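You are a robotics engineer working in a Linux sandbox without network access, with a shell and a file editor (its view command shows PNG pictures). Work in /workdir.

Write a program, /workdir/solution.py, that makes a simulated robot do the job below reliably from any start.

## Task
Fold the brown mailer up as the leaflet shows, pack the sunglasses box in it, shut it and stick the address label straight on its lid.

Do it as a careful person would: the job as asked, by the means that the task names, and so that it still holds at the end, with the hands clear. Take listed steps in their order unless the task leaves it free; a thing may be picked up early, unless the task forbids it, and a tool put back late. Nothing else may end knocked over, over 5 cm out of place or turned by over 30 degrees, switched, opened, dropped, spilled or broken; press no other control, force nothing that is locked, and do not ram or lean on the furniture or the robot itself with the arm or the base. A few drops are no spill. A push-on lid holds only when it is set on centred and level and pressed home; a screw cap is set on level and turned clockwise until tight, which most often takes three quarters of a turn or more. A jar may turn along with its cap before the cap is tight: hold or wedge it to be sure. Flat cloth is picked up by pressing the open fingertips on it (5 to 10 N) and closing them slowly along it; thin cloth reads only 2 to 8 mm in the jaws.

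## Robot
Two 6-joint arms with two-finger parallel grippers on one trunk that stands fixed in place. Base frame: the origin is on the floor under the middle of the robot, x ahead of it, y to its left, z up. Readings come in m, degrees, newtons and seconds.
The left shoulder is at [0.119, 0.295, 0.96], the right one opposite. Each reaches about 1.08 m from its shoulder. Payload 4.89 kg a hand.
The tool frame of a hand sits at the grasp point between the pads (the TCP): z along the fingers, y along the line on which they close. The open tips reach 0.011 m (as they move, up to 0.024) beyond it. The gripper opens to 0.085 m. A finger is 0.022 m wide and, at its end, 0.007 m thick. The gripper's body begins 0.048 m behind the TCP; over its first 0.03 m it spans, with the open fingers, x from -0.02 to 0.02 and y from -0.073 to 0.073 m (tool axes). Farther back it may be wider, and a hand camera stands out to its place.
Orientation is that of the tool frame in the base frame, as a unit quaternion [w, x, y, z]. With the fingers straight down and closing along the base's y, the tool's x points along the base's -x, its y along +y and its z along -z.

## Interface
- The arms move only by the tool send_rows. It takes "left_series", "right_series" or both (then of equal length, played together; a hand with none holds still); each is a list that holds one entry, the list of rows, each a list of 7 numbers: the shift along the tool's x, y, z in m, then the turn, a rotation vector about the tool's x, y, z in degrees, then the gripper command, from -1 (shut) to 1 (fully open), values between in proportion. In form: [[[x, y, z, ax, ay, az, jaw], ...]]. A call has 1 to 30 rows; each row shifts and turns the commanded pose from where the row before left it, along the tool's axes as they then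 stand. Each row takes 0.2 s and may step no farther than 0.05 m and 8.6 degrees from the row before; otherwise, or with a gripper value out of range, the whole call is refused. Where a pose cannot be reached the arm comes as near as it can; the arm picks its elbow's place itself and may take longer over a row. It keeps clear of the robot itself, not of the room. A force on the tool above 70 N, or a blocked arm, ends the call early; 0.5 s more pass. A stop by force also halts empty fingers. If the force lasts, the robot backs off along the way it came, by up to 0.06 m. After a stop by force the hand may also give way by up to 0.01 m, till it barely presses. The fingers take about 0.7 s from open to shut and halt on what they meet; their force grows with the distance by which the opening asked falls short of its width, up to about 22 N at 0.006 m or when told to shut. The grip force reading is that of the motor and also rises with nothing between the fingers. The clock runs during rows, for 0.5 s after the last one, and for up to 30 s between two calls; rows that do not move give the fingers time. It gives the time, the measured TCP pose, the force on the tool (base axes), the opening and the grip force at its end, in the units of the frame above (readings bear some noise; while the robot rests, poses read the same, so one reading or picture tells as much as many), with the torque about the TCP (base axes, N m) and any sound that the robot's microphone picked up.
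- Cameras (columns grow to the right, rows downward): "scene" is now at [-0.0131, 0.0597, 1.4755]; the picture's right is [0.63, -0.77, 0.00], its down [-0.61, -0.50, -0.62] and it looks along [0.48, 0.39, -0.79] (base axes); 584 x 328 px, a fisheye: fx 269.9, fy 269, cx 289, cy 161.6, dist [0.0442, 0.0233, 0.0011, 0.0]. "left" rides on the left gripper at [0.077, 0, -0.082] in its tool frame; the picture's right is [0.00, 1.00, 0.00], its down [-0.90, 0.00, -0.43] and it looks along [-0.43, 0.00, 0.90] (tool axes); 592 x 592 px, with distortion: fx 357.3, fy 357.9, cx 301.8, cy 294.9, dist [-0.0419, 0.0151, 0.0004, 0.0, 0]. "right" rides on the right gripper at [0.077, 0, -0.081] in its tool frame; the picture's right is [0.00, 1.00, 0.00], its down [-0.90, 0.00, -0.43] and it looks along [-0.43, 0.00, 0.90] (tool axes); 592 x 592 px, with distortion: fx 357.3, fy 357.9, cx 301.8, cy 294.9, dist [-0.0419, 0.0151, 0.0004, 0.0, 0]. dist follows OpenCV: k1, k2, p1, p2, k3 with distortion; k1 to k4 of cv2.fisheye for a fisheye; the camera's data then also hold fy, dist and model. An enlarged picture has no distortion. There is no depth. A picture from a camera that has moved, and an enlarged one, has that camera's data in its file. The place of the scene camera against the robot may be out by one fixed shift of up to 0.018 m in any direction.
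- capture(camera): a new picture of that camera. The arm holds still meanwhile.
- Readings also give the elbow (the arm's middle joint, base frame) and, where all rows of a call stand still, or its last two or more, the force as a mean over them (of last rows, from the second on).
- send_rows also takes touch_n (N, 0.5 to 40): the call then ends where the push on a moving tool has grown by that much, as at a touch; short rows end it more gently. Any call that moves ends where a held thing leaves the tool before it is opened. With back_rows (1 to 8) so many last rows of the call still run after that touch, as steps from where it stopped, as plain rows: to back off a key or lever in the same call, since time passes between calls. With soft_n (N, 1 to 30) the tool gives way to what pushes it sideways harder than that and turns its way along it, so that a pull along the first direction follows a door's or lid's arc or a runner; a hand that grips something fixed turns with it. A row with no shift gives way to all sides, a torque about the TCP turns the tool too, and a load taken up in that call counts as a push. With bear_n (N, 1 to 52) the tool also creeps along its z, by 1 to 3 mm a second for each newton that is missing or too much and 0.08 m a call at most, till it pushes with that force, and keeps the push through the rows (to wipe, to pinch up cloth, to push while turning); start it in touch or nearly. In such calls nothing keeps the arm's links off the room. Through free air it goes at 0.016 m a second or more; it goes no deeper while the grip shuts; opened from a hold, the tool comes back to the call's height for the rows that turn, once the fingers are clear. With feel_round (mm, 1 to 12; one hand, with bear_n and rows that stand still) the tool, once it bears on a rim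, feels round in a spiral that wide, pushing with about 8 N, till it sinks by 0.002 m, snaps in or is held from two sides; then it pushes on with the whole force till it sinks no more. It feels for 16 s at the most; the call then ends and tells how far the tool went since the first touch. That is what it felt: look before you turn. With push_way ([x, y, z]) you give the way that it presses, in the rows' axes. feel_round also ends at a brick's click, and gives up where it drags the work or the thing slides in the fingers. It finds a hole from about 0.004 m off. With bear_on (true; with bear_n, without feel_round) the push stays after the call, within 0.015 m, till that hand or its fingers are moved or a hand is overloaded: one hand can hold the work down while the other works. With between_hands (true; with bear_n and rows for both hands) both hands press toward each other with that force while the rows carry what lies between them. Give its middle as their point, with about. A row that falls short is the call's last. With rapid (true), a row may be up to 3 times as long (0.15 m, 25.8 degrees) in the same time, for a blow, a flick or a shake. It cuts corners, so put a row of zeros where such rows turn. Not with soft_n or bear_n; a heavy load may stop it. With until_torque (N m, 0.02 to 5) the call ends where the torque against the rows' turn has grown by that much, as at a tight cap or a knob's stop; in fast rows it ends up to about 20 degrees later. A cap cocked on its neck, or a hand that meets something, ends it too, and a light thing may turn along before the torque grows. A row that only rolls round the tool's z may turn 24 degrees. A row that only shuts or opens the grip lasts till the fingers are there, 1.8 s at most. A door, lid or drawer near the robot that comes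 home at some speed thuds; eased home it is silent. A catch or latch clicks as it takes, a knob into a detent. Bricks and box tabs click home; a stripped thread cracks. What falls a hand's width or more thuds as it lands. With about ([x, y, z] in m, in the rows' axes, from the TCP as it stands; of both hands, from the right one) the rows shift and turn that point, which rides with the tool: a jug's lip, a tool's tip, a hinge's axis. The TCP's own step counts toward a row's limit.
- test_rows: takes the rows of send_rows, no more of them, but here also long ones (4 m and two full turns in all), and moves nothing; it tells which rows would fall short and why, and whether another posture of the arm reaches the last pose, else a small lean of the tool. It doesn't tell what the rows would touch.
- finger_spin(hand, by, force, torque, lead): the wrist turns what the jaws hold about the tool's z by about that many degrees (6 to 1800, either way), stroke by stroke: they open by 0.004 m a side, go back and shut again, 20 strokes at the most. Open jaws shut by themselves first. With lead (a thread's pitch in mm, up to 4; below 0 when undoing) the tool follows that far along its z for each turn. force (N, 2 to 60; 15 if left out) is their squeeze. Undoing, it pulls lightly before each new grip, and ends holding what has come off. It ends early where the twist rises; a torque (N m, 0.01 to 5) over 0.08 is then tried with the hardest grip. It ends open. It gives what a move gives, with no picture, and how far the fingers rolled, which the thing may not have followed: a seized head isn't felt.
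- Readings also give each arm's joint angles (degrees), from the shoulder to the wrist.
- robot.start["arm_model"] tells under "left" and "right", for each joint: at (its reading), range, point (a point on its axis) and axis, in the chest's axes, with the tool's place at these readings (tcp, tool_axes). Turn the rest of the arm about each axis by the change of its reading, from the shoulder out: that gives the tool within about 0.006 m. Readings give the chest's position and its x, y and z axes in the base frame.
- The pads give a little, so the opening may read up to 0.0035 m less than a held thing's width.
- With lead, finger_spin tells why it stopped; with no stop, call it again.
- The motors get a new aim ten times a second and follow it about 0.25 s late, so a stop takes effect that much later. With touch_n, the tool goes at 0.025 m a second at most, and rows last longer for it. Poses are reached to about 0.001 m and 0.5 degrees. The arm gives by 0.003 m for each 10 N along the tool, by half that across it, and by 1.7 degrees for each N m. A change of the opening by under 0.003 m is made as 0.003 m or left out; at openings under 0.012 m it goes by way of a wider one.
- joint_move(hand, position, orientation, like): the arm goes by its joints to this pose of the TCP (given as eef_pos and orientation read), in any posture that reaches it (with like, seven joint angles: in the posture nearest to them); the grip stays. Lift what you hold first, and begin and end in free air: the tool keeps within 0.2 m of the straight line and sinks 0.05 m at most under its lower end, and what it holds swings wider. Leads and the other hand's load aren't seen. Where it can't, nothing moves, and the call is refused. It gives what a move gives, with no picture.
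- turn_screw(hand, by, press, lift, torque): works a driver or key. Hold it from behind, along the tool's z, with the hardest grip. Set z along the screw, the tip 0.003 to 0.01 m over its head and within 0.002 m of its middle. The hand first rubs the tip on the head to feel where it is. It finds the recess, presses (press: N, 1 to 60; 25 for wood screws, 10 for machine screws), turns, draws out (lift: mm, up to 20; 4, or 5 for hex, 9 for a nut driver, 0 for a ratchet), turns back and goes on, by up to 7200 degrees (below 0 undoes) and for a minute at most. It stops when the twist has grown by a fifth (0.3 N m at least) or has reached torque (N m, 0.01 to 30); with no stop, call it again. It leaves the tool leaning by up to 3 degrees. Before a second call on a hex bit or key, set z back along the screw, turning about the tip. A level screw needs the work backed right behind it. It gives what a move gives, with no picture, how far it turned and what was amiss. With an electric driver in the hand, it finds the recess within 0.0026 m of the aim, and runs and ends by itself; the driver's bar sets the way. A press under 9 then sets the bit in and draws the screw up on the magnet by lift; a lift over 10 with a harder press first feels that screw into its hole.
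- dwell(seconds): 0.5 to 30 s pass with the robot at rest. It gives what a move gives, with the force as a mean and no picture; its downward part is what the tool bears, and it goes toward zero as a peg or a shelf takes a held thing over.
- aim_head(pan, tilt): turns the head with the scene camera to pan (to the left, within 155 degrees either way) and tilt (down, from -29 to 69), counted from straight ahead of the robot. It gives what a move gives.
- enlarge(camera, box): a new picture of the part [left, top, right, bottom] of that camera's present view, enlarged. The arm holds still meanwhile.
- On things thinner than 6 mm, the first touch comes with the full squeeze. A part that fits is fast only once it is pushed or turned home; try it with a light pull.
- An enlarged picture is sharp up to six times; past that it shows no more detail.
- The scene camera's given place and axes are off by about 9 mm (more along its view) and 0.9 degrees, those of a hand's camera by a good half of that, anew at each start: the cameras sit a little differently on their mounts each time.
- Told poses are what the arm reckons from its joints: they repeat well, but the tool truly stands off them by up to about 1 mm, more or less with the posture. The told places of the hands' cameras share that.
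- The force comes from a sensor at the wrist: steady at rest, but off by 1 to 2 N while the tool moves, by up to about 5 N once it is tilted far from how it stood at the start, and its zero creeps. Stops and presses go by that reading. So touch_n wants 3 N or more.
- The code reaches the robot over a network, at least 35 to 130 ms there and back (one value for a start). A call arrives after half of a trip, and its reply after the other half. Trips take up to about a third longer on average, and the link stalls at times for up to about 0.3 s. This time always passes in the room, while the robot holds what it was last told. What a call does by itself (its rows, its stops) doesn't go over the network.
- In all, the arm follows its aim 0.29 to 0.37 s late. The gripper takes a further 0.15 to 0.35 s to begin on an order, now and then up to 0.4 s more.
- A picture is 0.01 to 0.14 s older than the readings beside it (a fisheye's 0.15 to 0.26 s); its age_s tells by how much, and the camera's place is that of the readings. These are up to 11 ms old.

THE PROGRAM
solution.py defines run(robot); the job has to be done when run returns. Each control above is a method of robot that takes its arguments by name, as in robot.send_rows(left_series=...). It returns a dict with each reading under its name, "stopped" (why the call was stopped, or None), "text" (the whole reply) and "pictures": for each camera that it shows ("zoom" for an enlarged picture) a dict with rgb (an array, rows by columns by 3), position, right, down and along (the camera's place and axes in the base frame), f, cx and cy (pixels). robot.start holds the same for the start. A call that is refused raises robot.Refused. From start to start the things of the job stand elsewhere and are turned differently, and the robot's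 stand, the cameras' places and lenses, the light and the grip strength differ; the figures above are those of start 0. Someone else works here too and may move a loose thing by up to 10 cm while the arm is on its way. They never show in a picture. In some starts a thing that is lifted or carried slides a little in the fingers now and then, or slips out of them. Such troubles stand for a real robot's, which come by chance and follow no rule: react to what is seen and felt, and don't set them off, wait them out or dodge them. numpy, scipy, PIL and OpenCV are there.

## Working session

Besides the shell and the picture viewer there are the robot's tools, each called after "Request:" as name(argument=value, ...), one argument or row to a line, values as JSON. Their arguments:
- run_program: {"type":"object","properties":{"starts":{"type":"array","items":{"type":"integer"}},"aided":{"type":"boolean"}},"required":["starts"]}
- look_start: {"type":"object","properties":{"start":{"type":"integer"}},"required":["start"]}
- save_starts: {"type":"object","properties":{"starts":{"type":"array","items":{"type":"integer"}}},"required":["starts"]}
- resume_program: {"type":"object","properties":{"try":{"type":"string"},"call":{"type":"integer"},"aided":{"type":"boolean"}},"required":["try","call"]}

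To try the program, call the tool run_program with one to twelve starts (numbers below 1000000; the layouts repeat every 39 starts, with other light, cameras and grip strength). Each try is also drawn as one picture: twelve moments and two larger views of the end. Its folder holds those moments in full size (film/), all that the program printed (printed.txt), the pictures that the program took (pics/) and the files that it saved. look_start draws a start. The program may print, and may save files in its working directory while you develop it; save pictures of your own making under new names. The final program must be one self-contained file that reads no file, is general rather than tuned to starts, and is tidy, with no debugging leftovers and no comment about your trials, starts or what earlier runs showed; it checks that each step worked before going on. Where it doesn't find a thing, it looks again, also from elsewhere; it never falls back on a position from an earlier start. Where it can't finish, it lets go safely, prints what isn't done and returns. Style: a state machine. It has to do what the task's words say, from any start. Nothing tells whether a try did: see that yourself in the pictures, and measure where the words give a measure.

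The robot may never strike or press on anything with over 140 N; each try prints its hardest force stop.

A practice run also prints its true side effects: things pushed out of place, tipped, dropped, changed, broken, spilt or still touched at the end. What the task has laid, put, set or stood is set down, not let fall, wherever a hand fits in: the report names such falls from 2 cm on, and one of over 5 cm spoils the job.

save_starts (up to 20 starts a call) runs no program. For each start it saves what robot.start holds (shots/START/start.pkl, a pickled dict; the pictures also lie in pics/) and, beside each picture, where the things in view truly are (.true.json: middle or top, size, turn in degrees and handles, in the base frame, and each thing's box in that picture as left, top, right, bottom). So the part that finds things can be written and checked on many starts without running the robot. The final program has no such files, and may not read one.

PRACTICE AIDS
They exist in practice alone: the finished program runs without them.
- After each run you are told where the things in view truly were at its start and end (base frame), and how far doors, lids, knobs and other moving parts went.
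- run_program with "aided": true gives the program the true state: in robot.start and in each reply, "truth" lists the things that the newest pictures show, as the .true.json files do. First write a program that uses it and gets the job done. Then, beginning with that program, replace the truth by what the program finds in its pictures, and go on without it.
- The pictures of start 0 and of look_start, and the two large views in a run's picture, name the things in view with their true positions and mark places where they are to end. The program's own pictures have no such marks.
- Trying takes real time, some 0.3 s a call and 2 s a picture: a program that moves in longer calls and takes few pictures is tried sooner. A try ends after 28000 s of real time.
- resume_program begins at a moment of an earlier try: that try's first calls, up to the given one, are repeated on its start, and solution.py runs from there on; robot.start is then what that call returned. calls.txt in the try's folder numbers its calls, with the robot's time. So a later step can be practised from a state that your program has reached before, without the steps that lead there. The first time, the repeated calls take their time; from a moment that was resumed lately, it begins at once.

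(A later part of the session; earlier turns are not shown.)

```bash
cd /workdir && cat src/d_job.py | sed -n 1,420p
```

```text
# ---------------------------------------------------------------- paths of the fingers

def pushing(crease, flat, upright, radius, angles, pose):
    """Waypoints that push a flap round its crease; it points along flat at 0 degrees and along upright at 90."""
    waypoints = []
    for angle in angles:
        now = pose(angle) if callable(pose) else pose
        along, face = flat * cosd(angle) + upright * sind(angle), upright * cosd(angle) - flat * sind(angle)
        depth = CARD / 2 + abs(face @ tool_axes(now)[:, :2]) @ (11, 7)
        waypoints.append((crease + along * radius - face * depth, now))
    return waypoints


def raising(crease, flat, size, overlap, angles, pose):
    """Waypoints that carry a flap's free edge on the fingers' side, then push with their tips once it is steeper."""
    waypoints = []
    for angle in angles:
        now = pose(angle) if callable(pose) else pose
        across, closing, forward = tool_axes(now).T
        along, face = flat * cosd(angle) + UP * sind(angle), UP * cosd(angle) - flat * sind(angle)
        if forward @ face < 0:
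            edge = crease + along * size - face * (CARD / 2 + 7 * abs(closing @ face))
            waypoints.append((edge - 11 * np.sign(across @ face) * across + forward * overlap, now))
        else:
            waypoints += pushing(crease, flat, UP, size - overlap, [angle], now)
    return waypoints


def sloping(angle):
    """The way along a sheet that rises toward the front at this angle."""
    return np.array([0, -cosd(angle), sind(angle)])


def label_pose(slope, skew, camera_side):
    """Jaws that hold such a sheet by its faces, the wrist swung to the left in its plane by skew."""
    forward = sind(skew) * U - cosd(skew) * sloping(slope)
    across = camera_side * (cosd(skew) * U + sind(skew) * sloping(slope))
    return attitude_of(np.c_[across, np.cross(forward, across), forward], 0)


def astride_tuck(lid, tuck, reach):
    """A point on the outside of the lid near its front edge, and one on the outside of the tuck flap."""
    def along(angle):
        return np.array([0, -sind(angle), cosd(angle)])

    corner = np.array([0, 59, 64.2]) + 114.9 * along(lid)
    return (corner - 30 * along(lid) + CARD / 2 * along(lid - 90),
            corner + reach * along(lid + tuck) + CARD / 2 * along(lid + tuck - 90))


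# ---------------------------------------------------------------- the job

# Working places in the bench frame, whose origin is the table's front right corner.
OVERHANG_PLACE = (-464, 35)
SIDE_PLACE = (-485, 101)
PACKING_PLACE = (-444, 165)
PICKING_ZONES = {'left': ((-215, 55), (-160, 95)), 'right': ((-225, 55), (-215, 95))}
BLANK_ROOM = -217

FIRST_STATE = 'survey'
STAGING = {**dict.fromkeys(('lift_back', 'raise_back', 'raise_front'), 'align'),
           **dict.fromkeys(('fold_ears', 'raise_side', 'roll_side', 'crease_tuck', 'fold_wing'), 'present_side'),
           **dict.fromkeys(('fetch_box', 'square_wings'), 'face_front')}
TASKS = (('folding the mailer', 'fetch_box'), ('packing the sunglasses box', 'square_wings'),
         ('shutting the mailer', 'peel_label'), ('sticking the label on', 'done'))
VIEWPOINTS = ((-85, 470), (0, 520), (85, 470))
SQUARE_ENOUGH = 3
RAISED = 13
LONGEST_SLIDE = 130
UPRIGHT = 86
GENTLE_GRIP = 2.5
GRIP_DEPTH = 14
LABEL_PLACE = np.array([15.0, 1.5, 65.0])
PINCH_SIDEWAYS = -35.0


class Job:
    """The state machine.  Each state is a method that does one step, checks it and names the next state.

    A state that meets trouble leads to recover, from there to the state that lays the mailer ready, and back.
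    """

    def __init__(self, robot):
        self.rig = Rig(robot)
        self.eyes = Eyes(self.rig)
        self.near = self.far = self.bench = self.free = None
        self.mailer = self.station = self.box = self.feeder = None
        self.folds = dict.fromkeys(CREASES, 0)
        self.step, self.side = FIRST_STATE, 0
        self.pinch = self.load = self.grasp = None

    def work(self):
        state, visits = FIRST_STATE, Counter()
        while state != 'done':
            visits[state, self.side] += 1
            if visits[state, self.side] > (8 if state == 'recover' else 5):
                return self.give_up(visits)
            if state != 'recover' and state not in STAGING.values():
                self.step = state
            try:
                state = getattr(self, state)()
            except (Trouble, self.rig.robot.Refused) as trouble:
                print(f'{state}: {trouble}')
                state = 'recover'
        print('The mailer is folded, packed, shut and labelled.')

    def staged(self, step):
        """Go on to a step by way of the state that lays the mailer ready for it."""
        self.step = step
        return STAGING.get(step, step)

    # -- trouble

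    def free_hands(self):
        """Let go of the mailer and back away from it; the sunglasses box or the label stays in the hand."""
        if self.load == 'box' and self.near.squeeze < GENTLE_GRIP / 2:
            self.load = None
        for hand in (self.far, self.near):
            hand.lead_with()
            hand.resync()
            hand.carrying = False
            if hand is self.near and self.pinch is not None:
                self.rig.frame = self.mailer
                self.let_go()
            if hand.tip[2] < 250:
                if (hand.width > 1 or not hand.pinning) and not (self.load and hand is self.near):
                    hand.grip(min(FULL_GAP, hand.gap + 14), wait=0.4)
                hand.withdraw(200)

    def recover(self):
        """Free the hands, find the things again and take the interrupted step up anew."""
        if self.step == 'survey':
            for hand in self.rig.hands:
                hand.resync()
                hand.fly((self.rig.frame.into(hand.shoulder + (340, 0, 80)), attitude(hand.pose[0] - self.rig.frame.yaw)))
            return 'survey'
        self.free_hands()
        self.stand_off(740)
        if self.load:
            return 'pack' if self.load == 'box' else 'stick_label'
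        side = self.side
        doubtful = {'lift_back': ['back'], 'raise_back': ['back'], 'raise_front': ['back', 'front'],
                    'raise_side': [('outer', side), ('top', side)],
                    'roll_side': [('outer', side), ('top', side), ('inner', side)],
                    'crease_tuck': ['tuck'], 'fold_wing': [('wing', side)], 'shut': ['lid', 'tuck']}
        self.seek(self.mailer.centre, lambda: self.measure(*doubtful.get(self.step, ())))
        if self.step in ('make_room', 'fetch_box', 'pick_box', 'pack'):
            if self.step == 'pack' and self.packed():
                return self.staged('square_wings')
            area = self.bench.out(WORK_AREA)
            self.box = self.seek(self.box.centre, lambda: self.eyes.find_box(self.eyes.around(area), self.bench))
            return self.staged('make_room' if self.step == 'make_room' else 'fetch_box')
        if self.step in ('peel_label', 'stick_label'):
            self.feeder = self.seek(self.feeder.centre, lambda: self.eyes.feeder(self.feeder))
            return 'peel_label'
        if self.step == 'shut':
            return self.staged('square_wings')
        if self.step == 'lift_back' and self.folds['back'] > RAISED:
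            return self.staged('raise_back')
        if self.step == 'roll_side' and self.folds['top', side] < 20:
            return self.staged('raise_side')
        return self.staged(self.step)

    def give_up(self, visits):
        reached = {state for state, _ in visits}
        print('Not done:', ', '.join(task for task, following in TASKS if following not in reached))
        if self.bench is None:
            return
        try:
            self.free_hands()
            if self.load == 'box':
                hand, self.rig.frame = self.near, self.bench
                place = np.array([*PICKING_ZONES[hand.name][0], 0])
                hand.fly(hand.above(280), (place + UP * 280, attitude(hand.easiest(0, 180))), (place + UP * 60,))
                hand.feel((place + UP * 5,))
                hand.grip(FULL_GAP, wait=0.6)
                hand.withdraw(200)
        except (Trouble, self.rig.robot.Refused) as trouble:
            print(f'The hands could not be cleared: {trouble}')

    # -- looking

    def place_mailer(self, frame):
        self.mailer = self.rig.frame = frame

    def measure(self, *doubtful):
        """Measure the mailer's place and creases afresh; tell how far off it was."""
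        names = [hand.name for hand in self.rig.hands if not hand.pinning] + ['scene']
        frame, self.folds = self.eyes.mailer(self.mailer, self.folds, doubtful, names)
        distance, turn = self.mailer.offset(frame)
        self.place_mailer(frame)
        return distance + 3 * turn

    def look(self, *doubtful):
        """Measure in the middle of a step, which cannot go on if the mailer has moved far."""
        if self.measure(*doubtful) > 30:
            raise Trouble('the mailer has moved')

    def displaced(self):
        distance, turn = self.mailer.offset(self.station)
        return distance > 22 or turn > 7

    def hover(self, hand, *waypoints, anywhere=False):
        """Fly to a place over the mailer and look from there, following it if it has been moved."""
        for _ in range(4):
            hand.fly(*waypoints)
            still = self.measure() < 15
            if not anywhere and self.displaced():
                break
            if still:
                return
            waypoints = hand.above(self.height() + 20), (at_height(waypoints[-1][0], self.height() + 20),), waypoints[-1]
        raise Trouble('the mailer has been moved')

    def height(self):
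        """A height at which the fingertips pass over all of the mailer and the things beside it."""
        return max(130, mailer_plates(self.folds)[..., 2].max() + 20)

    def hold_down(self, hand, place, pose, force=30):
        hand.lead_with()
        self.hover(hand, (place + wristward(pose) * 130, pose, 0))
        hand.pin(place, pose, force=force)
        self.look()

    def stand_off(self, distance=660):
        """Take the far hand out of the way, to where it sees the mailer; only the left one has room to swing out."""
        hand, self.rig.frame, target = self.far, self.mailer, UP * 40
        if self.bench:
            target = self.mailer.into(self.bench.out((*SIDE_PLACE, 40)))
        toward = bearing(self.mailer.into(hand.shoulder) - target) - (24 if hand.side < 0 else 0)
        hand.fly(hand.above(200), hand.sighting(target, distance, attitude(toward, 40, toward)), step=45)

    def sight(self, place, swing, distance):
        """Bring the near hand's camera over a place in the base frame."""
        hand, target = self.near, self.rig.frame.into(place)
        home = bearing(self.rig.frame.into(hand.shoulder) - target)
        hand.fly(hand.above(300), hand.sighting(target, distance, attitude(home + swing, 8, home)), step=45)

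    def seek(self, place, find):
        """Look at a place from one side after another, keeping clear of the wall, until a thing is found."""
        x, y, _ = self.bench.into(place)
        for swing, distance in VIEWPOINTS[1:] + VIEWPOINTS[:1]:
            self.sight(self.bench.out((min(x, -340), max(y, 100), 40)), swing, distance)
            try:
                return find()
            except Lost as lost:
                print(f'{lost}; looking again')
        raise Trouble('looking from other sides did not help')

    def survey(self):
        """Find the blank, calibrate the cameras on it, then find the table's corner and the other things."""
        self.place_mailer(self.eyes.find_blank())
        self.near, self.far = sorted(self.rig.hands, key=lambda hand: length(hand.shoulder - self.mailer.centre))
        self.stand_off()
        blank, views = self.mailer.out(BLANK), []
        for viewpoint in VIEWPOINTS:
            self.sight(self.mailer.out(V * 70), *viewpoint)
            views += self.eyes.around(blank, 300, (self.near.name, 'scene'))
        views += self.eyes.around(blank, 200, [self.far.name])
        self.place_mailer(self.eyes.calibrate(views, self.mailer))
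        self.bench = bench = self.eyes.bench(views, self.mailer)

        def find_things():
            fresh = self.eyes.around(bench.out(WORK_AREA), 50)
            views.extend(fresh)
            return self.eyes.find_box(fresh, bench), self.eyes.find_feeder(fresh, bench)

        self.box, self.feeder = self.seek(bench.centre, find_things)
        known = [*self.mailer.out(BLANK[:, 0]), self.box.out(BOX[0, 0] * 1.15), self.feeder.out(FEEDER_BERTH)]
        self.free = FreeMap(bench, views, known)
        self.stand_off()
        return 'make_room'

    # -- laying the blank ready

    def over_box(self, waypoint):
        """Fly to a waypoint that depends on the box's top and look; tell whether the box is where it was thought."""
        hand, self.rig.frame = self.near, self.bench
        hand.lead_with()
        place, pose, gap = waypoint(self.box_top())
        past_mailer = at_height(0.3 * hand.tip + 0.7 * place, max(place[2], self.height() + 20))
        hand.fly(hand.above(self.height() + 20), (past_mailer, pose, gap), (place,))
        before, self.box = self.box, self.eyes.box(self.box)
        return before.offset(self.box)[0] < 12

    def box_top(self):
        return self.bench.into(self.box.out(UP * BOX_SIZE[2]))

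    def shove_box(self, shift):
        """Slide the sunglasses box over the table under a fingertip, unless it is found to have been moved."""
        hand = self.near
        pose = last_pose = attitude(300, 33, 205) if hand.side > 0 else attitude(240, 20, 225)
        if hand.side < 0 and self.folds['back'] > RAISED:
            pose, last_pose = attitude(222, 12, 225), attitude(240)
        if self.over_box(lambda top: (top + wristward(pose) * max(200, self.height()), pose, 0)):
            hand.land(self.box_top(), pose, height=30, force=4)
            hand.press(9)
            hand.press(9, (hand.tip + at_height(shift, 0) * 1.1, last_pose), step=8)
            hand.withdraw(235)
            self.box = self.eyes.box(Frame(self.box.centre + self.bench.axes @ at_height(shift, 0), self.box.yaw))

    def make_room(self):
        """Get the sunglasses box out of the blank's way."""
        left, front, _ = self.bench.into(self.box.out(BOX[0, 0])).min(axis=0)
        if left > BLANK_ROOM - 5:
            return self.staged('lift_back')
        self.shove_box((BLANK_ROOM + 12 - left, max(0, 24 - front)))
        return 'make_room'

    def align(self):
        """Turn and slide the blank until its front wall sticks out over the table's edge."""
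        self.station = goal = self.bench.moved(*OVERHANG_PLACE)
        self.rig.frame, raised = self.mailer, self.folds['back'] > RAISED
        for _ in range(30):
            distance, turn = self.mailer.offset(goal)
            if distance < 6 and turn < SQUARE_ENOUGH:
                return self.step
            if raised:
                turn, place = wrap(goal.yaw - self.mailer.yaw) * (distance < 20 and turn >= SQUARE_ENOUGH), goal.centre
            else:
                turn, place = next_move(self.mailer, goal, self.free, self.box, self.feeder, self.near.shoulder)
            if turn:
                self.turn_blank(turn, raised)
            else:
                self.slide_blank(place, raised)
            self.measure()
        raise Trouble('the blank does not come to lie at the table\'s edge')

    def over_blank(self, spot, pose):
        """Bring the near hand over a spot; tell whether the blank is still where it was."""
        hand, before = self.near, self.mailer
        hand.lead_with()
        over = spot + wristward(pose) * self.height()
        self.hover(hand, hand.above(self.height()), (over, pose, 0), anywhere=True)
        return before.offset(self.mailer)[0] < 15

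    def slide_blank(self, place, raised):
        """Drag the blank under a fingertip, which slips on it by about a sixth of the way."""
        hand, spot = self.near, np.array([0, 20 if raised else 35, CARD])
        pose = attitude(270, 23, 270 + 38 * hand.side) if raised else attitude(hand.pose[0] - self.mailer.yaw)
        if self.over_blank(spot, pose):
            way = at_height(self.mailer.into(place), 0)
            way /= np.ceil(length(way) / LONGEST_SLIDE)
            hand.land(spot, pose, height=65 if raised else 25)
            hand.press(15)
            hand.press(15, (hand.tip + way * (1.2 + 4 / length(way)),), step=8)
            hand.withdraw()
            self.place_mailer(self.mailer.moved(*way[:2]))

    def turn_blank(self, turn, raised):
        """Push the tuck flap sideways or, once that is off the table, the right side flap."""
        hand, way = self.near, np.sign(turn)
        if raised:
            spot, aside, pivot = np.array([215, -way * 65, 0.5]), -way * 15 * V, np.array([-45, 20, 0])
            camera, lean = 0, 0
        else:
            spot, aside, pivot = np.array([way * 94, 256, 2.0]), way * 15 * U, BLANK_PIVOT
            camera, lean = hand.easiest(turn / 2, turn / 2 + 180) - turn / 2, 15
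        if self.over_blank(spot + aside, attitude(camera, lean, 270)):
            hand.fly((spot + aside + UP * 12,))
            swing = [(pivot + turned(UP * angle) @ (spot - pivot), attitude(camera + angle, lean, 270 + angle))
                     for angle in arc(0, turn, step=3)]
            hand.move((spot + aside,), *swing, step=8)
            clear = swing[-1][0] + turned(UP * turn) @ aside / 2
            hand.fly((clear,), (clear + UP * 150,))
            self.place_mailer(self.mailer.swung(pivot, turn))

    # -- front and back walls

    def lift_back(self):
        """Tip the blank over the table's edge, get a finger under the tuck flap and break the back crease."""
        hand, helper, side = self.near, self.far, self.near.side
        outward = 90 - 55 * side
        pose, way = attitude(outward + 180, 49 - 3 * side, outward), heading(outward)
        helper_pose, seesaw = attitude(270, 25, 270 - 45 * side), np.array([-25 * side, -85, CARD])

        def lifting(*angles):
            return raising(np.array([80 * side, 59, CARD / 2]), V, 217, 20, arc(*angles, step=6), pose)

        under = at_height(lifting(9, 9)[0][0] - way * 4, 11)
        hand.lead_with()
        helper.lead_with()
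        hand.fly(hand.above(150), (under + way * 30 + UP * 120, pose, 0))
        self.hover(helper, (seesaw + wristward(helper_pose) * 150, helper_pose, 0))
        hand.fly((under + way * 30 + UP * 120,), (under + way * 40,))
        helper.fly((seesaw + UP * 15,))
        self.look()
        helper.move((seesaw - UP * 13,), step=4, wait=0.4)
        hand.move((under,), step=12)
        helper.move((seesaw + UP * 7,), step=2)
        helper.fly((seesaw + UP * 30,))
        helper.pin(np.array([0, 25, CARD]), helper_pose, height=35)
        hand.move(*lifting(9, 68), step=15, wait=0.4)
        hand.fly(*lifting(68, 18), step=25)
        hand.fly((hand.tip + way * 40,))
        helper.withdraw(100)
        self.folds['back'] = 24
        self.look('back')
        if self.folds['back'] < RAISED:
            raise Trouble('the back wall did not come up')
        return 'raise_back'

    def raise_back(self):
        """Fold the back wall far over, so that it springs back to upright."""
        hand, helper, side = self.near, self.far, self.near.side
        crease = np.array([30 * side, 59, CARD / 2])

        def pose(angle):
            return attitude(270, np.interp(angle, (30, 70), (20, 14)), np.interp(angle, (60, 120), (90, 90 - 50 * side)))

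        def by_tuck(*angles):
            return raising(crease, V, 237, 22, arc(*angles, step=6), pose)

        def by_wall(radius, *angles):
            return pushing(crease, V, UP, radius, arc(*angles), pose)

        self.hold_down(helper, np.array([-203 * side, 0, CARD]), attitude(270, 16, 270 - 48 * side))
        start = min(self.folds['back'] - 12, 70)
        place, first_pose = by_tuck(start, start)[0]
```

```bash
cd /workdir && cat src/d_job.py | sed -n 420,992p
```

```text
        place, first_pose = by_tuck(start, start)[0]
        hand.lead_with()
        if hand.tip[1] < 200:
            hand.fly(hand.above(280), (at_height(place + V * 60, 280), first_pose, 0), (place + V * 60,))
        else:
            hand.fly((hand.tip + V * 30,))
        hand.fly((place + V * 10, first_pose))
        for _ in range(3):
            hand.move(*by_tuck(start, 125), *by_wall(120, 135, 135), *by_wall(48, 135, 135), step=20, wait=0.4)
            for _ in range(2):
                hand.move(*by_wall(48, 135, 166), step=6, wait=8)
                hand.move(*by_wall(48, 166, 125), step=10)
            start = 66
            hand.move(*by_wall(215, 125, 125), *by_tuck(125, start), step=25, wait=0.6)
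            self.folds.update({'back': 96, ('back ear', -1): -40, ('back ear', 1): -40})
            self.look('back')
            if self.folds['back'] >= UPRIGHT:
                break
        before_lid = min(0, 237 * cosd(self.folds['back']) + 25)
        hand.fly((hand.tip + (0, 15, 70),), ((side * 30, 100, 290),), ((side * 30, before_lid, 275), attitude(270, 10, 270)))
        if self.folds['back'] > UPRIGHT + 3:
            hand.move(((side * 30, before_lid, 215),), ((side * 30, 58, 215),), step=15, wait=0.6)
            hand.fly(((side * 30, -15, 215),), ((side * 60, -20, 275),))
            self.folds['back'] = 88
        helper.withdraw()
        self.look('back')
        if not UPRIGHT - 6 < self.folds['back'] < UPRIGHT + 7:
            raise Trouble('the back wall does not stay upright')
        return 'raise_front'

    def raise_front(self):
        hand, helper, side = self.far, self.near, self.near.side
        outward = 270 - 16 * side

        def pose(angle):
            return attitude(outward + 180, np.interp(angle, (20, 80), (32, 40)), outward)

        def folding(*angles):
            return raising(np.array([-45 * side, -59, CARD / 2]), -V, 63, 16, arc(*angles, step=10), pose)

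        start = np.clip(self.folds['front'] - 12, 0, 55)
        under = folding(start, start)[0][0] - UP * 8
        hand.lead_with()
        hand.fly((under + (-60 * side, -40, 170), pose(start), 0))
        self.hold_down(helper, np.array([65 * side, 33, CARD]), attitude(270, 23, 270 + 38 * side), force=38)
        hand.fly((under + (0, -25, 60),), (under - V * 25,), (under,))
        hand.move(*folding(start, 137), step=10, wait=8)
        hand.move(*folding(137, 100, 137), step=10, wait=8)
        hand.move(*folding(137, 55), step=12, wait=0.6)
        hand.fly((hand.tip + (0, -40, 100),))
        helper.withdraw()
        self.folds['front'] = 78
        self.look('front')
        self.stand_off()
        if self.folds['front'] < 66:
            raise Trouble('the front wall does not stay up')
        self.side = -side
        return self.staged('fold_ears')

    # -- holding and turning the mailer

    def take_hold(self):
        """Pinch the front wall with the near hand, away from the side that is to be worked on."""
        hand = self.near
        spot, pose = np.array([-self.side * 48, -59, 29.0]), sided(self.side, 0, 14, 0)
        beside, free = spot + self.side * 8 * U, max(self.folds['inner', side] for side in SIDES) < 80
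        hand.lead_with()
        self.hover(hand, hand.above(150), (beside + (0, -45, 110), pose, 44 if free else 32), anywhere=True)
        hand.fly((beside + (0, -6, 52),))
        self.look()
        astride = beside - V * (11 if free else 2)
        if hand.feel((astride + UP * 42,), (astride,), force=8):
            raise Trouble('the fingers met the front wall from above')
        hand.move((beside, pose, 14), (spot,), grip=6, wait=0.4)
        hand.grip(0)
        if not 1.2 < hand.width < 6:
            raise Trouble('the front wall is not between the fingers')
        self.pinch, self.folds['front'] = pose, 90
        if self.mailer.offset(self.station)[0] > 22:
            self.carry(Frame(self.station.centre, self.mailer.yaw))

    def let_go(self):
        hand, spot, self.pinch = self.near, self.near.tip, None
        hand.move((spot + UP,))
        hand.grip(14, wait=0.4)
        aside = spot + self.side * 8 * U
        hand.fly((aside + UP,), (aside + (0, -2, 1), None, 28), (aside + (0, -4, 52),), (aside + (0, -45, 110),), grip=7)

    def carry(self, goal, way=0, detour=0):
        """Slide the held mailer to a new frame, turning it the given way round."""
        hand, start = self.near, self.mailer
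        spot, pose, camera = hand.tip, self.pinch, hand.pose[0]
        turn = wrap(goal.yaw - start.yaw)
        turn += 360 * way if turn * way < -30 else 0
        waypoints = []
        for part in np.linspace(0, 1, 25)[1:]:
            swing = turned(UP * turn * part)
            aside = self.bench.axes @ U * detour * np.sin(np.pi * part ** 2) * (abs(turn) > 90)
            centre = start.into(start.centre + (goal.centre - start.centre) * part ** 2 + aside)
            waypoints.append((centre + swing @ spot, np.r_[pose[0] + turn * part, swing[:2, :2] @ pose[1:]]))
        hand.carrying = True
        try:
            hand.move(*waypoints, step=20, turn=6)
        finally:
            hand.carrying, turn = False, hand.pose[0] - camera
            self.place_mailer(start.moved(*(hand.tip - turned(UP * turn) @ spot)[:2], turn))
            self.station = self.mailer

    def present_side(self):
        """Turn the mailer so that one side faces the far arm, and hold it down."""
        side, place = self.side, self.bench.out((*SIDE_PLACE, 0))
        second = side == self.near.side
        yaw = bearing(self.far.shoulder - place) - (90 - 90 * side) - 3 + (14 if second and side < 0 else 0)
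        self.take_hold()
        self.carry(Frame(place, yaw), way=side * second, detour=30 * side * second)
        self.near.press(15, bear_on=True)
        self.look()
        return self.step

    # -- one side

    def fold_ears(self):
        side, hand = self.side, self.far

        def back_pose(angle):
            return sided(side, *(np.interp(angle, (-55, 10, 50, 130), values) for values in
                                 ((250, 260, 270, 255), (44, 46, 44, 30), (160, 176, 195, 258))))

        hand.lead_with()
        for name, end, pose in (('back ear', 1, back_pose), ('front ear', -1, sided(side, 265, 26, 195))):
            def folding(*angles):
                return pushing(np.array([side * 95, end * 59, 33]), side * U, -end * V, 42, arc(*angles, step=14), pose)

            place, first_pose = folding(-68, -68)[0]
            hand.fly((place + wristward(first_pose) * 130, first_pose, 0))
            self.look()
            hand.fly((place,))
            hand.move(*folding(-68, 160), step=14, wait=3)
            hand.fly(*folding(160, 60), (folding(60, 60)[0][0] + (side * 50, 0, 80),), step=20)
            self.folds[name, side] = 90
        self.look(('front ear', side), ('back ear', side))
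        if min(self.folds['front ear', side], self.folds['back ear', side]) < 60:
            raise Trouble('an ear does not stay folded in')
        return 'raise_side'

    def raise_side(self):
        """Lift the side flap against the ears and break the crease at the top of the wall."""
        side, hand = self.side, self.far
        pose = sided(side, 180, 35, 192)
        lifting = raising(np.array([side * 98.3, -15, CARD / 2]), side * U, 132, 18, arc(0, 90), pose)
        under = lifting[0][0] - UP * 12
        hand.fly((under + (side * 35, 0, 140), pose, 0))
        self.look()
        hand.fly((under + side * 35 * U,), (under,))
        hand.move(*lifting, step=12, wait=0.4)
        hand.move(*[((side * u, -15, z),) for u, z in ((90, 104), (80, 100), (70, 94), (62, 85), (58, 77))], step=8, wait=1)
        hand.fly(*[((side * u, -15, z),) for u, z in ((70, 100), (100, 115), (200, 115))], step=20)
        self.folds.update({('outer', side): 48, ('top', side): 36})
        self.look(('outer', side))
        if self.folds['outer', side] < 25:
            raise Trouble('the side wall did not come up')
        return 'roll_side'

    def roll_side(self):
        """Straddle the wall, roll the inner wall down over the ears and press its tabs home."""
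        side, hand = self.side, self.far

        def outer_finger(u, z, lean, gap):
            return (side * u, -12, z), sided(side, 270, lean, 180) - (0, 0, 7), gap

        def through(*places):
            return [outer_finger(*place) for place in places]

        self.rig.sounds.clear()
        hand.lead_with(attitude(270), side * U)
        hand.fly(*through((215, 110, 30, 55), (215, 90, 50, 55), (190, 35, 55, 55)))
        hand.move(*through((160, 45, 55, 55), (130, 55, 55, 55), (102, 55, 48, 55), (101, 55, 25, 55), (101, 56, 0, 56),
                           (101, 48, 0, 55)), step=8, turn=5, wait=0.4)
        if hand.force[2] > 15:
            raise Trouble('the inner wall jams on the ears')
        hand.move(*through((101, 35, 0, 47), (101, 26, 0, 38), (101, 22, 0, 30), (101, 22, 0, 24), (101, 23, 0, 18),
                           (101, 24, 0, 12)), step=2.5, grip=2.5, wait=0.6)
        hand.lead_with()
        self.folds.update({(name, side): 90 for name in ('outer', 'top', 'inner', 'front ear', 'back ear')},
                          front=90, back=90)
        for force in (18, 24, 30):
            hand.move(outer_finger(95, 24, 0, 2), wait=1)
            hand.grip(28, wait=0.6)
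            hand.fly(((side * 95, -12, 85),))
            self.look(('outer', side))
            if self.folds['outer', side] < 70:
                raise Trouble('the side wall springs open')
            hand.fly(((side * 94.5, -5, 76), None, 0))
            hand.feel(((side * 94.5, -5, 55),))
            hand.press(force)
            hand.fly(((side * 95, -12, 80),))
            if 'click' in self.rig.sounds:
                break
            hand.fly((None, None, 36), outer_finger(95, 24, 0, 36), step=12)
        else:
            raise Trouble('the tabs did not click home')
        hand.withdraw()
        return 'crease_tuck' if side == self.near.side else 'fold_wing'

    def crease_tuck(self):
        side, hand = self.side, self.far

        def on_tuck(u, angle, gap):
            lean = np.interp(u, (60, 130), (90, 78))
            return (side * u, 59 - 33 * sind(angle), 179 + 33 * cosd(angle)), sided(side, 180 - angle, lean, 180), gap

        hand.lead_with()
        hand.fly(((side * 220, 20, 230), sided(side, 180, 50, 180), 50))
        self.look('tuck')
        if self.folds['tuck'] > 35:
            return 'fold_wing'
        start = self.folds['tuck']
        hand.fly(on_tuck(130, start, 50), on_tuck(60, start, 50))
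        hand.grip(0)
        if not 1.2 < hand.width < 6:
            raise Trouble('the tuck flap is not between the fingers')
        hand.move(*[on_tuck(60, angle, 0) for angle in arc(start, 98)], turn=6, wait=0.6)
        hand.move(*[on_tuck(60, angle, 0) for angle in arc(98, 60)], turn=6)
        hand.grip(36)
        hand.fly(on_tuck(130, 60, 36), ((side * 220, 20, 220), sided(side, 180, 60, 180)))
        self.folds['tuck'] = 50
        self.look('tuck')
        if self.folds['tuck'] < 30:
            raise Trouble('the tuck flap does not stay bent')
        return 'fold_wing'

    def fold_wing(self):
        """Sweep the wing forward with one finger and squeeze it against the lid, so that it stays square."""
        side, hand = self.side, self.far
        pose = sided(side, 180, 55, 180)

        def folding(*angles):
            waypoints = []
            for angle in arc(*angles):
                radius = np.interp(angle, (90, 130), (46, 42))
                u = 87.3 + np.interp(angle, (0, 60), (0, 6.3)) + radius * cosd(angle) + 1.5 * sind(angle)
                v = 59 - radius * sind(angle) + 1.5 * cosd(angle) + np.interp(angle, (0, 45, 80, 100), (13.5, 7, 7, 0))
                waypoints.append(((side * u, v, 116), pose, np.interp(angle, (105, 125), (50, 61.5 - v))))
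            return waypoints

        hand.lead_with(pose, -V)
        hand.fly(((side * 215, 40, 170), pose, 50), ((side * 200, 90, 150),))
        self.look()
        hand.fly(((side * 133, 90, 116),))
        hand.move(*folding(0, 90, 160), step=8, grip=5, wait=5)
        hand.move(*folding(160, 70), step=8, grip=5, wait=0.6)
        hand.fly(((side * 200, 30, 150),))
        self.folds['wing', side] = 92
        self.look(('wing', side))
        if self.folds['wing', side] < 82:
            print('the wing springs back; folding it again')
            return 'fold_wing'
        self.stand_off()
        if side == self.near.side:
            return self.staged('fetch_box')
        self.let_go()
        self.side = -side
        return self.staged('fold_ears')

    # -- packing and shutting

    def face_front(self):
        """Turn the mailer's front toward the near arm, unless it stands so or its lid already hangs over it."""
        place = self.bench.out((*PACKING_PLACE, 0))
        goal = Frame(place, bearing(self.near.shoulder - place) + 90)
        if self.pinch is None:
            if max(self.mailer.offset(goal)) < 6 or self.folds['lid'] > 6:
                return self.step
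            self.take_hold()
        self.near.move((self.near.tip + UP / 2,))
        self.carry(goal, way=-self.side)
        self.let_go()
        self.look()
        return self.step

    def way_to_zone(self):
        place = self.box_top()[:2]
        return np.clip(place, *PICKING_ZONES[self.near.name]) - place

    def fetch_box(self):
        """Bring the sunglasses box to where the hand can take it from straight above."""
        if length(self.way_to_zone()) < 20:
            return 'pick_box'
        self.shove_box(self.way_to_zone())
        return 'fetch_box'

    def pick_box(self):
        """Take the sunglasses box by its long sides, shutting the jaws in small steps: it bears no hard grip."""
        hand, width = self.near, BOX_SIZE[1]

        def across():
            turn = self.box.yaw - self.bench.yaw
            return attitude(hand.easiest(turn, turn + 180))

        if not self.over_box(lambda top: (top + UP * 160, across(), 80)):
            return 'fetch_box'
        hand.fly((self.box_top() + UP * 45, across()))
        before, self.box = self.box, self.eyes.box(self.box)
        if before.offset(self.box)[0] > 8:
            return 'fetch_box'
        hand.fly((self.box_top() + UP * 15, across()))
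        if hand.feel((self.box_top() - UP * (GRIP_DEPTH + tip_reach(80) - tip_reach(width)),)):
            raise Trouble('the fingers met the sunglasses box from above')
        for play in (6, 3, 0, -3, -6):
            hand.grip(width + play, wait=0.6)
            if play < 0 and hand.squeeze > GENTLE_GRIP:
                self.load = 'box'
                return 'pack'
        raise Trouble('the sunglasses box is not between the fingers')

    def packed(self):
        top = self.mailer.out([(u, v, CARD + BOX_SIZE[2]) for u in range(-63, 64, 7) for v in range(-10, 26, 5)])
        return self.eyes.shows('teal', top) > 0.55

    def pack(self):
        """Carry the box round the mailer, see how it sits in the fingers and set it in under the tuck flap."""
        hand, flip = self.near, np.diag([1, -1, -1])
        self.rig.frame = self.mailer
        pose = attitude(hand.easiest(0, 180), 13, 270)
        wanted, slip, offset = tool_axes(pose) @ flip, np.eye(3), UP * (GRIP_DEPTH - BOX_SIZE[2])

        def box_at(v, z):
            """The waypoint that puts the box's middle at v and its lowest edge at z."""
            bottom = np.array([0, v + 18 * sind(13), z + 27 * sind(13)])
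            return bottom - wanted @ offset, attitude_of(wanted @ slip.T @ flip, pose[0])

        hand.carrying = True
        hand.fly(hand.above(105), step=20)
        if hand.tip[0] > 150 and hand.tip[1] > -60:
            hand.fly(((205, 20, 105),), ((165, -70, 110), pose), step=25)
        self.hover(hand, box_at(-95, 85), anywhere=True)
        tip, upright = self.mailer.out(hand.tip), hand.measured()[1] @ flip
        place, axes = self.eyes.posed('sunglasses box', 'teal', BOX, tip + upright @ offset, upright,
                                      (12, 1, 6, 1, 8, 1), sideways=(0, -25, 25))
        slip, offset = upright.T @ axes, (place - tip) @ axes
        hand.fly(box_at(-60, 80), box_at(-24, 72), step=20)
        hand.feel(box_at(-20, 55), box_at(2, 20), box_at(7, 3.5), force=8)
        if hand.tip[2] > box_at(7, 12)[0][2]:
            raise Trouble('the sunglasses box does not go into the mailer')
        hand.carrying, self.load = False, None
        hand.grip(62, wait=0.4)
        hand.fly(box_at(0, 22), box_at(-18, 42), box_at(-40, 65), box_at(-90, 130), step=15)
        self.measure()
        if not self.packed():
            raise Trouble('the sunglasses box does not lie in the mailer')
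        return self.staged('square_wings')

    def square_wings(self):
        """Nudge in a wing that stands out so far that it would land on the side wall."""
        hand = self.near
        self.look(*[('wing', side) for side in SIDES])
        for side in SIDES:
            if self.folds['wing', side] < 89 and self.folds['lid'] < 25:
                self.folds['wing', side] = 93
                wing_tip = mailer_plates(self.folds)[list(PANELS).index(('wing', side)), 0, 4:6].mean(axis=0)
                spot = wing_tip + (side * 10, 8, -5)
                beside, before = spot + side * 26 * U, ((side * 115, -70, 160),)
                hand.lead_with()
                hand.fly(hand.above(160), (*before, sided(side, 180, 24, 220), 0), (beside,))
                hand.move((spot,), step=4, wait=1)
                hand.fly((beside,), before, ((0, -120, 200), attitude(270)))
        return 'shut'

    def shut(self):
        """Bring the lid down, bend the tuck flap in behind the front wall and press the lid home."""
        hand, helper, side = self.near, self.far, self.far.side

        def leaning(angle):
            return attitude(90 - 90 * hand.side, angle, 90)

        def on_lid(lid, lean, gap=0):
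            face = np.array([0, cosd(lid), sind(lid)])
            into = -hand.finger * tool_axes(leaning(lean))[:, 1] @ face
            return astride_tuck(lid, 0, 0)[0] + face * 7 * max(0, into, -into * (gap < 10)), leaning(lean), gap

        def astride(lid, tuck, reach):
            place, other = astride_tuck(lid, tuck, reach)
            span = other - place
            return place, leaning(np.degrees(np.arctan2(span[2], -span[1]))), length(span)

        self.hold_down(helper, np.array([side * 103, 0, WALL_TOP - 5]), sided(side, 180, 30, 180), force=15)
        hand.lead_with(leaning(0), V)
        hand.fly(((0, -60, 290),), ((0, 95, 270), leaning(14), 0), on_lid(-12, 28))
        hand.move(*[on_lid(lid, np.interp(lid, (0, 48), (30, 45))) for lid in arc(-12, 48, step=5)], step=8, wait=0.4)
        if helper.force[2] < 7:
            raise Trouble('the mailer has slid from under the finger')
        hand.move(on_lid(48, 45, astride(48, 40, 42)[2]), astride(48, 40, 42), grip=15)
        hand.move(*[astride(48, tuck, np.interp(tuck, (70, 100), (42, 32))) for tuck in arc(40, 116, step=6)],
                  grip=4, wait=0.6)
        hand.move(*[astride(lid, 116, 32) for lid in arc(48, 69, step=3)], wait=0.4)
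        hand.move((*astride(69, 116, 32)[:2], 55), on_lid(69, 0, 55), grip=6, turn=6, wait=0.2)
        hand.move(*[on_lid(lid, 0, 55) for lid in arc(69, 89, step=3)], wait=0.4)
        hand.press(12)
        hand.withdraw(200)
        helper.withdraw()
        self.stand_off(740)
        self.folds.update(lid=91, tuck=89)
        self.measure('lid')
        if self.folds['lid'] < 84:
            raise Trouble('the lid is not shut')
        self.folds['lid'] = 91
        return 'peel_label'

    # -- the label

    def room_for(self, place, pose):
        """The least of the near arm's play and its distances from the table, the wall beside it and the shut mailer."""
        axes = self.rig.frame.axes @ tool_axes(pose)
        rods, room = self.near.links(self.rig.frame.out(place) - axes[:, 2] * tip_reach(0), axes)
        for one, other, radius in rods:
            points = np.linspace(one, other, 12)
            x, y, z = self.bench.into(points).T
            from_mailer = np.linalg.norm(np.maximum(abs(self.mailer.into(points)) - (101, 61, WALL_TOP), 0), axis=1)
            room = min(room, np.min([-x - 8, np.maximum(z, -y), from_mailer]) - radius)
        return room

    def peel_label(self):
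        """Pinch a corner of the label's free strip, turn it upright and draw the label off the feeder."""
        hand = self.near

        def corner(slope, grasp, pull=0):
            place = LABEL_CREASE + U * PINCH_SIDEWAYS + sloping(slope) * (7 + 11 * sind(grasp[0]) + pull)
            return place, label_pose(slope, *grasp)

        def approach(grasp):
            return [(corner(47, grasp)[0] + shift, label_pose(slope, *grasp)) for slope, shift in (
                (70, (-10, -45, 125)), (70, (-5, -40, 55)), (47, (0, -45, 8)), (47, (0, -4, -2)))]

        def merit(grasp):
            path = approach(grasp) + [corner(65, grasp), corner(97, grasp), corner(90, grasp, 110)]
            return min(25, *(self.room_for(*waypoint) for waypoint in path)) - grasp[0] / 20 + grasp[1]

        self.rig.frame = self.feeder
        grasp = max(((skew, camera_side) for skew in range(0, 60, 5) for camera_side in SIDES), key=merit)
        high, low, before_strip, astride = approach(grasp)
        hand.lead_with()
        for waypoints in ((hand.above(220), (*high, 54)), (low,)):
            hand.fly(*waypoints)
            before, self.feeder = self.feeder, self.eyes.feeder(self.feeder)
            self.rig.frame = self.feeder
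            if before.offset(self.feeder)[0] > 12:
                return 'peel_label'
        unloaded = hand.force
        hand.fly(before_strip, step=20)
        hand.fly(astride, step=20)
        hand.move((*corner(47, grasp), 0), grip=6, wait=1)
        hand.move(*[corner(slope, grasp) for slope in arc(47, 97, step=5)], turn=5, wait=0.6)
        self.rig.frame = self.feeder.moved(y=np.clip(0.4 * (hand.force[1] - unloaded[1] + 1), 0, 4))
        hand.move(corner(97, grasp), wait=0.4)
        for pull in range(4, 33, 4):
            hand.move(corner(97, grasp, pull), step=2, wait=0.4)
            if pull >= 16 and hand.force[2] > unloaded[2] - 3.5:
                break
        if hand.force[2] < unloaded[2] - 8:
            hand.move(corner(97, grasp), step=2)
            raise Trouble('the label does not come off the feeder')
        place, pose = corner(90, grasp, pull)
        hand.fly((place + (0, 20, 50), pose), (place + (0, 20, 100),), step=8)
        self.load, self.grasp = 'label', grasp
        return 'stick_label'

    def stick_label(self):
        """Lay the label down from its far edge, then hold it with one finger while the glued one comes off."""
        hand, (skew, camera_side) = self.near, self.grasp
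        self.rig.frame = self.mailer
        self.hover(hand, ((LABEL_PLACE[0] + PINCH_SIDEWAYS, 50, 205), label_pose(90, *self.grasp)), anywhere=True)
        tip, hanging = self.mailer.out(hand.tip), self.mailer.axes @ np.c_[U, -UP, V]
        place = tip + hanging @ (-PINCH_SIDEWAYS, 26 + 11 * sind(skew), 0)
        try:
            place, axes = self.eyes.posed('label', 'pale', LABEL, place, hanging, (6, 6, 2, 3, 1, 6),
                                          names=(self.far.name, 'scene'))
        except Lost:
            self.load = None
            raise
        (sideways, down, _), slant = (place - tip) @ axes, bearing(axes[:, 0] @ hanging)
        skew += slant
        far_edge = LABEL_PLACE + (-sideways, LABEL_SIZE / 2, 0)

        def laying(slope, corner_slope, lift=0):
            crease = far_edge + sloping(slope) * LABEL_SIZE * 2 / 3
            place = crease + sloping(corner_slope) * (down - LABEL_SIZE / 6) + UP * lift
            return place, label_pose(corner_slope, skew, camera_side)

        hand.fly(laying(65, 65, 40), laying(45, 45, 22), step=20)
        self.look()
        hand.fly(laying(45, 45), step=4)
        hand.resync(2)
        hand.move(*[laying(slope, 45) for slope in arc(45, 1, step=4)], wait=0.4)
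        hand.move(*[laying(1, slope, np.interp(slope, (55, 100), (0, -3))) for slope in arc(45, 110, step=6)], wait=1)
        place, pose = laying(1, 110, -3)
        hand.lead_with(pose, -V)
        hand.move((place, pose, 18), grip=5, wait=0.6)
        hand.press(6)
        hand.lead_with(pose, V)
        hand.move((hand.tip - UP * 1.5, pose, 72), grip=3, wait=0.6)
        hand.withdraw(130)
        self.load = None
        return 'rub_label'

    def rub_label(self):
        """Press the label on all over and check how it lies."""
        hand = self.near
        hand.lead_with()
        self.hover(hand, (LABEL_PLACE + UP * 110, attitude(hand.easiest(90, 270)), 0), anywhere=True)
        for u, v in ((0, 0), (0, 1), (1, 1), (1, 0), (1, -1), (0, -1), (-1, -1), (-1, 0), (-1, 1)):
            spot = LABEL_PLACE + np.array([u, v, 0]) * LABEL_SIZE / 3
            hand.fly(hand.above(spot[2] + 10), (spot + UP * 10,), (spot + UP * 5,))
            hand.press(10)
        hand.fly(hand.above(100), (LABEL_PLACE + (0, -60, 220), None, FULL_GAP))
        self.look()
        _, axes = self.eyes.posed('label', 'pale', LABEL, self.mailer.out(LABEL_PLACE), self.mailer.axes,
                                  (8, 8, 1, 0.5, 0.5, 6))
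        print(f'The label lies {abs(bearing(axes[:, 0] @ self.mailer.axes)):.1f} degrees from straight.')
        return 'done'


# ---------------------------------------------------------------- planning the blank's way

def edge_points(polygons):
    return np.unique(np.linspace(polygons, np.roll(polygons, 1, axis=1), 6).reshape(-1, 3), axis=0)


BLANK_PIVOT = -52 * V
WORK_AREA = block((-650, 0, 0), (0, 430, 0))
FEEDER_BERTH = block((-75, -55, 0), (75, 100, 0))[0, 0]
PUSHING_HAND = edge_points(block((90, 236, 0), (124, 276, 0))[0])
BLANK_POINTS = edge_points(BLANK[:, 0])


def next_move(blank, goal, free, box, feeder, shoulder):
    """The first of the fewest turns and slides that lead the blank past the other things: (turn, place to slide to)."""
    error, bench, step = wrap(goal.yaw - blank.yaw), free.bench, 12
    if abs(error) < SQUARE_ENOUGH:
        return 0, goal.centre
    blank_room, hand_room = (free.room(box.out(BOX[0, 0]), feeder.out(corners)) for corners in (FEEDER[0, 0], FEEDER_BERTH))
    size = np.array([28, 30])
    cells = np.indices(size).reshape(2, -1).T
    here = np.clip((bench.into(blank.out(BLANK_PIVOT))[:2] - (-620, -40)) // step, 0, size - 1).astype(int)
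    shifts = (cells - here) * step @ bench.axes.T[:2]
    between = [(cells[:, None] * (4 - part) + cells * part + 2) // 4 @ (size[1], 1) for part in (1, 2, 3, 4)]
    slides = 1 + np.linalg.norm(shifts[:, None] - shifts, axis=-1) / 300

    def crowding(room, points):
        """For each shift, a cost that grows as the shifted points come near something."""
        column, row = np.moveaxis(free.cell_of(points + shifts[:, None]), -1, 0)
        return np.maximum(0, 1 - map_coordinates(room, [row, column], order=1, mode='nearest').min(axis=1) / 10) ** 2

    turns = np.linspace(0, error, int(np.ceil(abs(error) / 5)) + 1)
    frames = [blank.swung(BLANK_PIVOT, turn) for turn in turns]
    tipping = np.array([bench.into(frame.out(V * 55) + shifts)[:, 1] < 70 for frame in frames])
    risks = 99 * tipping + [crowding(blank_room, frame.out(BLANK_POINTS)) * 0.6 for frame in frames]
    remaining = np.empty_like(risks)
    remaining[-1] = np.linalg.norm(frames[-1].centre + shifts - goal.centre, axis=1) / 300
    for now in range(len(turns) - 2, -1, -1):
        hand = frames[now].out(PUSHING_HAND * (np.sign(error), 1, 1))
        too_far = np.linalg.norm((hand.mean(axis=0) + shifts - shoulder)[:, :2], axis=1) > 890
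        by_turn = np.maximum.accumulate(risks[now + 1:now + 8]) + remaining[now + 1:now + 8]
        turning = 1 + 3 * crowding(hand_room, hand) + 99 * too_far + by_turn.min(axis=0)
        sliding = slides + np.max([risks[now][place] for place in between], axis=0) + turning
        remaining[now] = np.minimum(turning, sliding.min(axis=1))
    here = here @ (size[1], 1)
    if turning[here] <= sliding[here].min():
        return turns[1 + by_turn[:, here].argmin()], None
    return 0, blank.centre + shifts[sliding[here].argmin()]


def run(robot):
    Job(robot).work()
```

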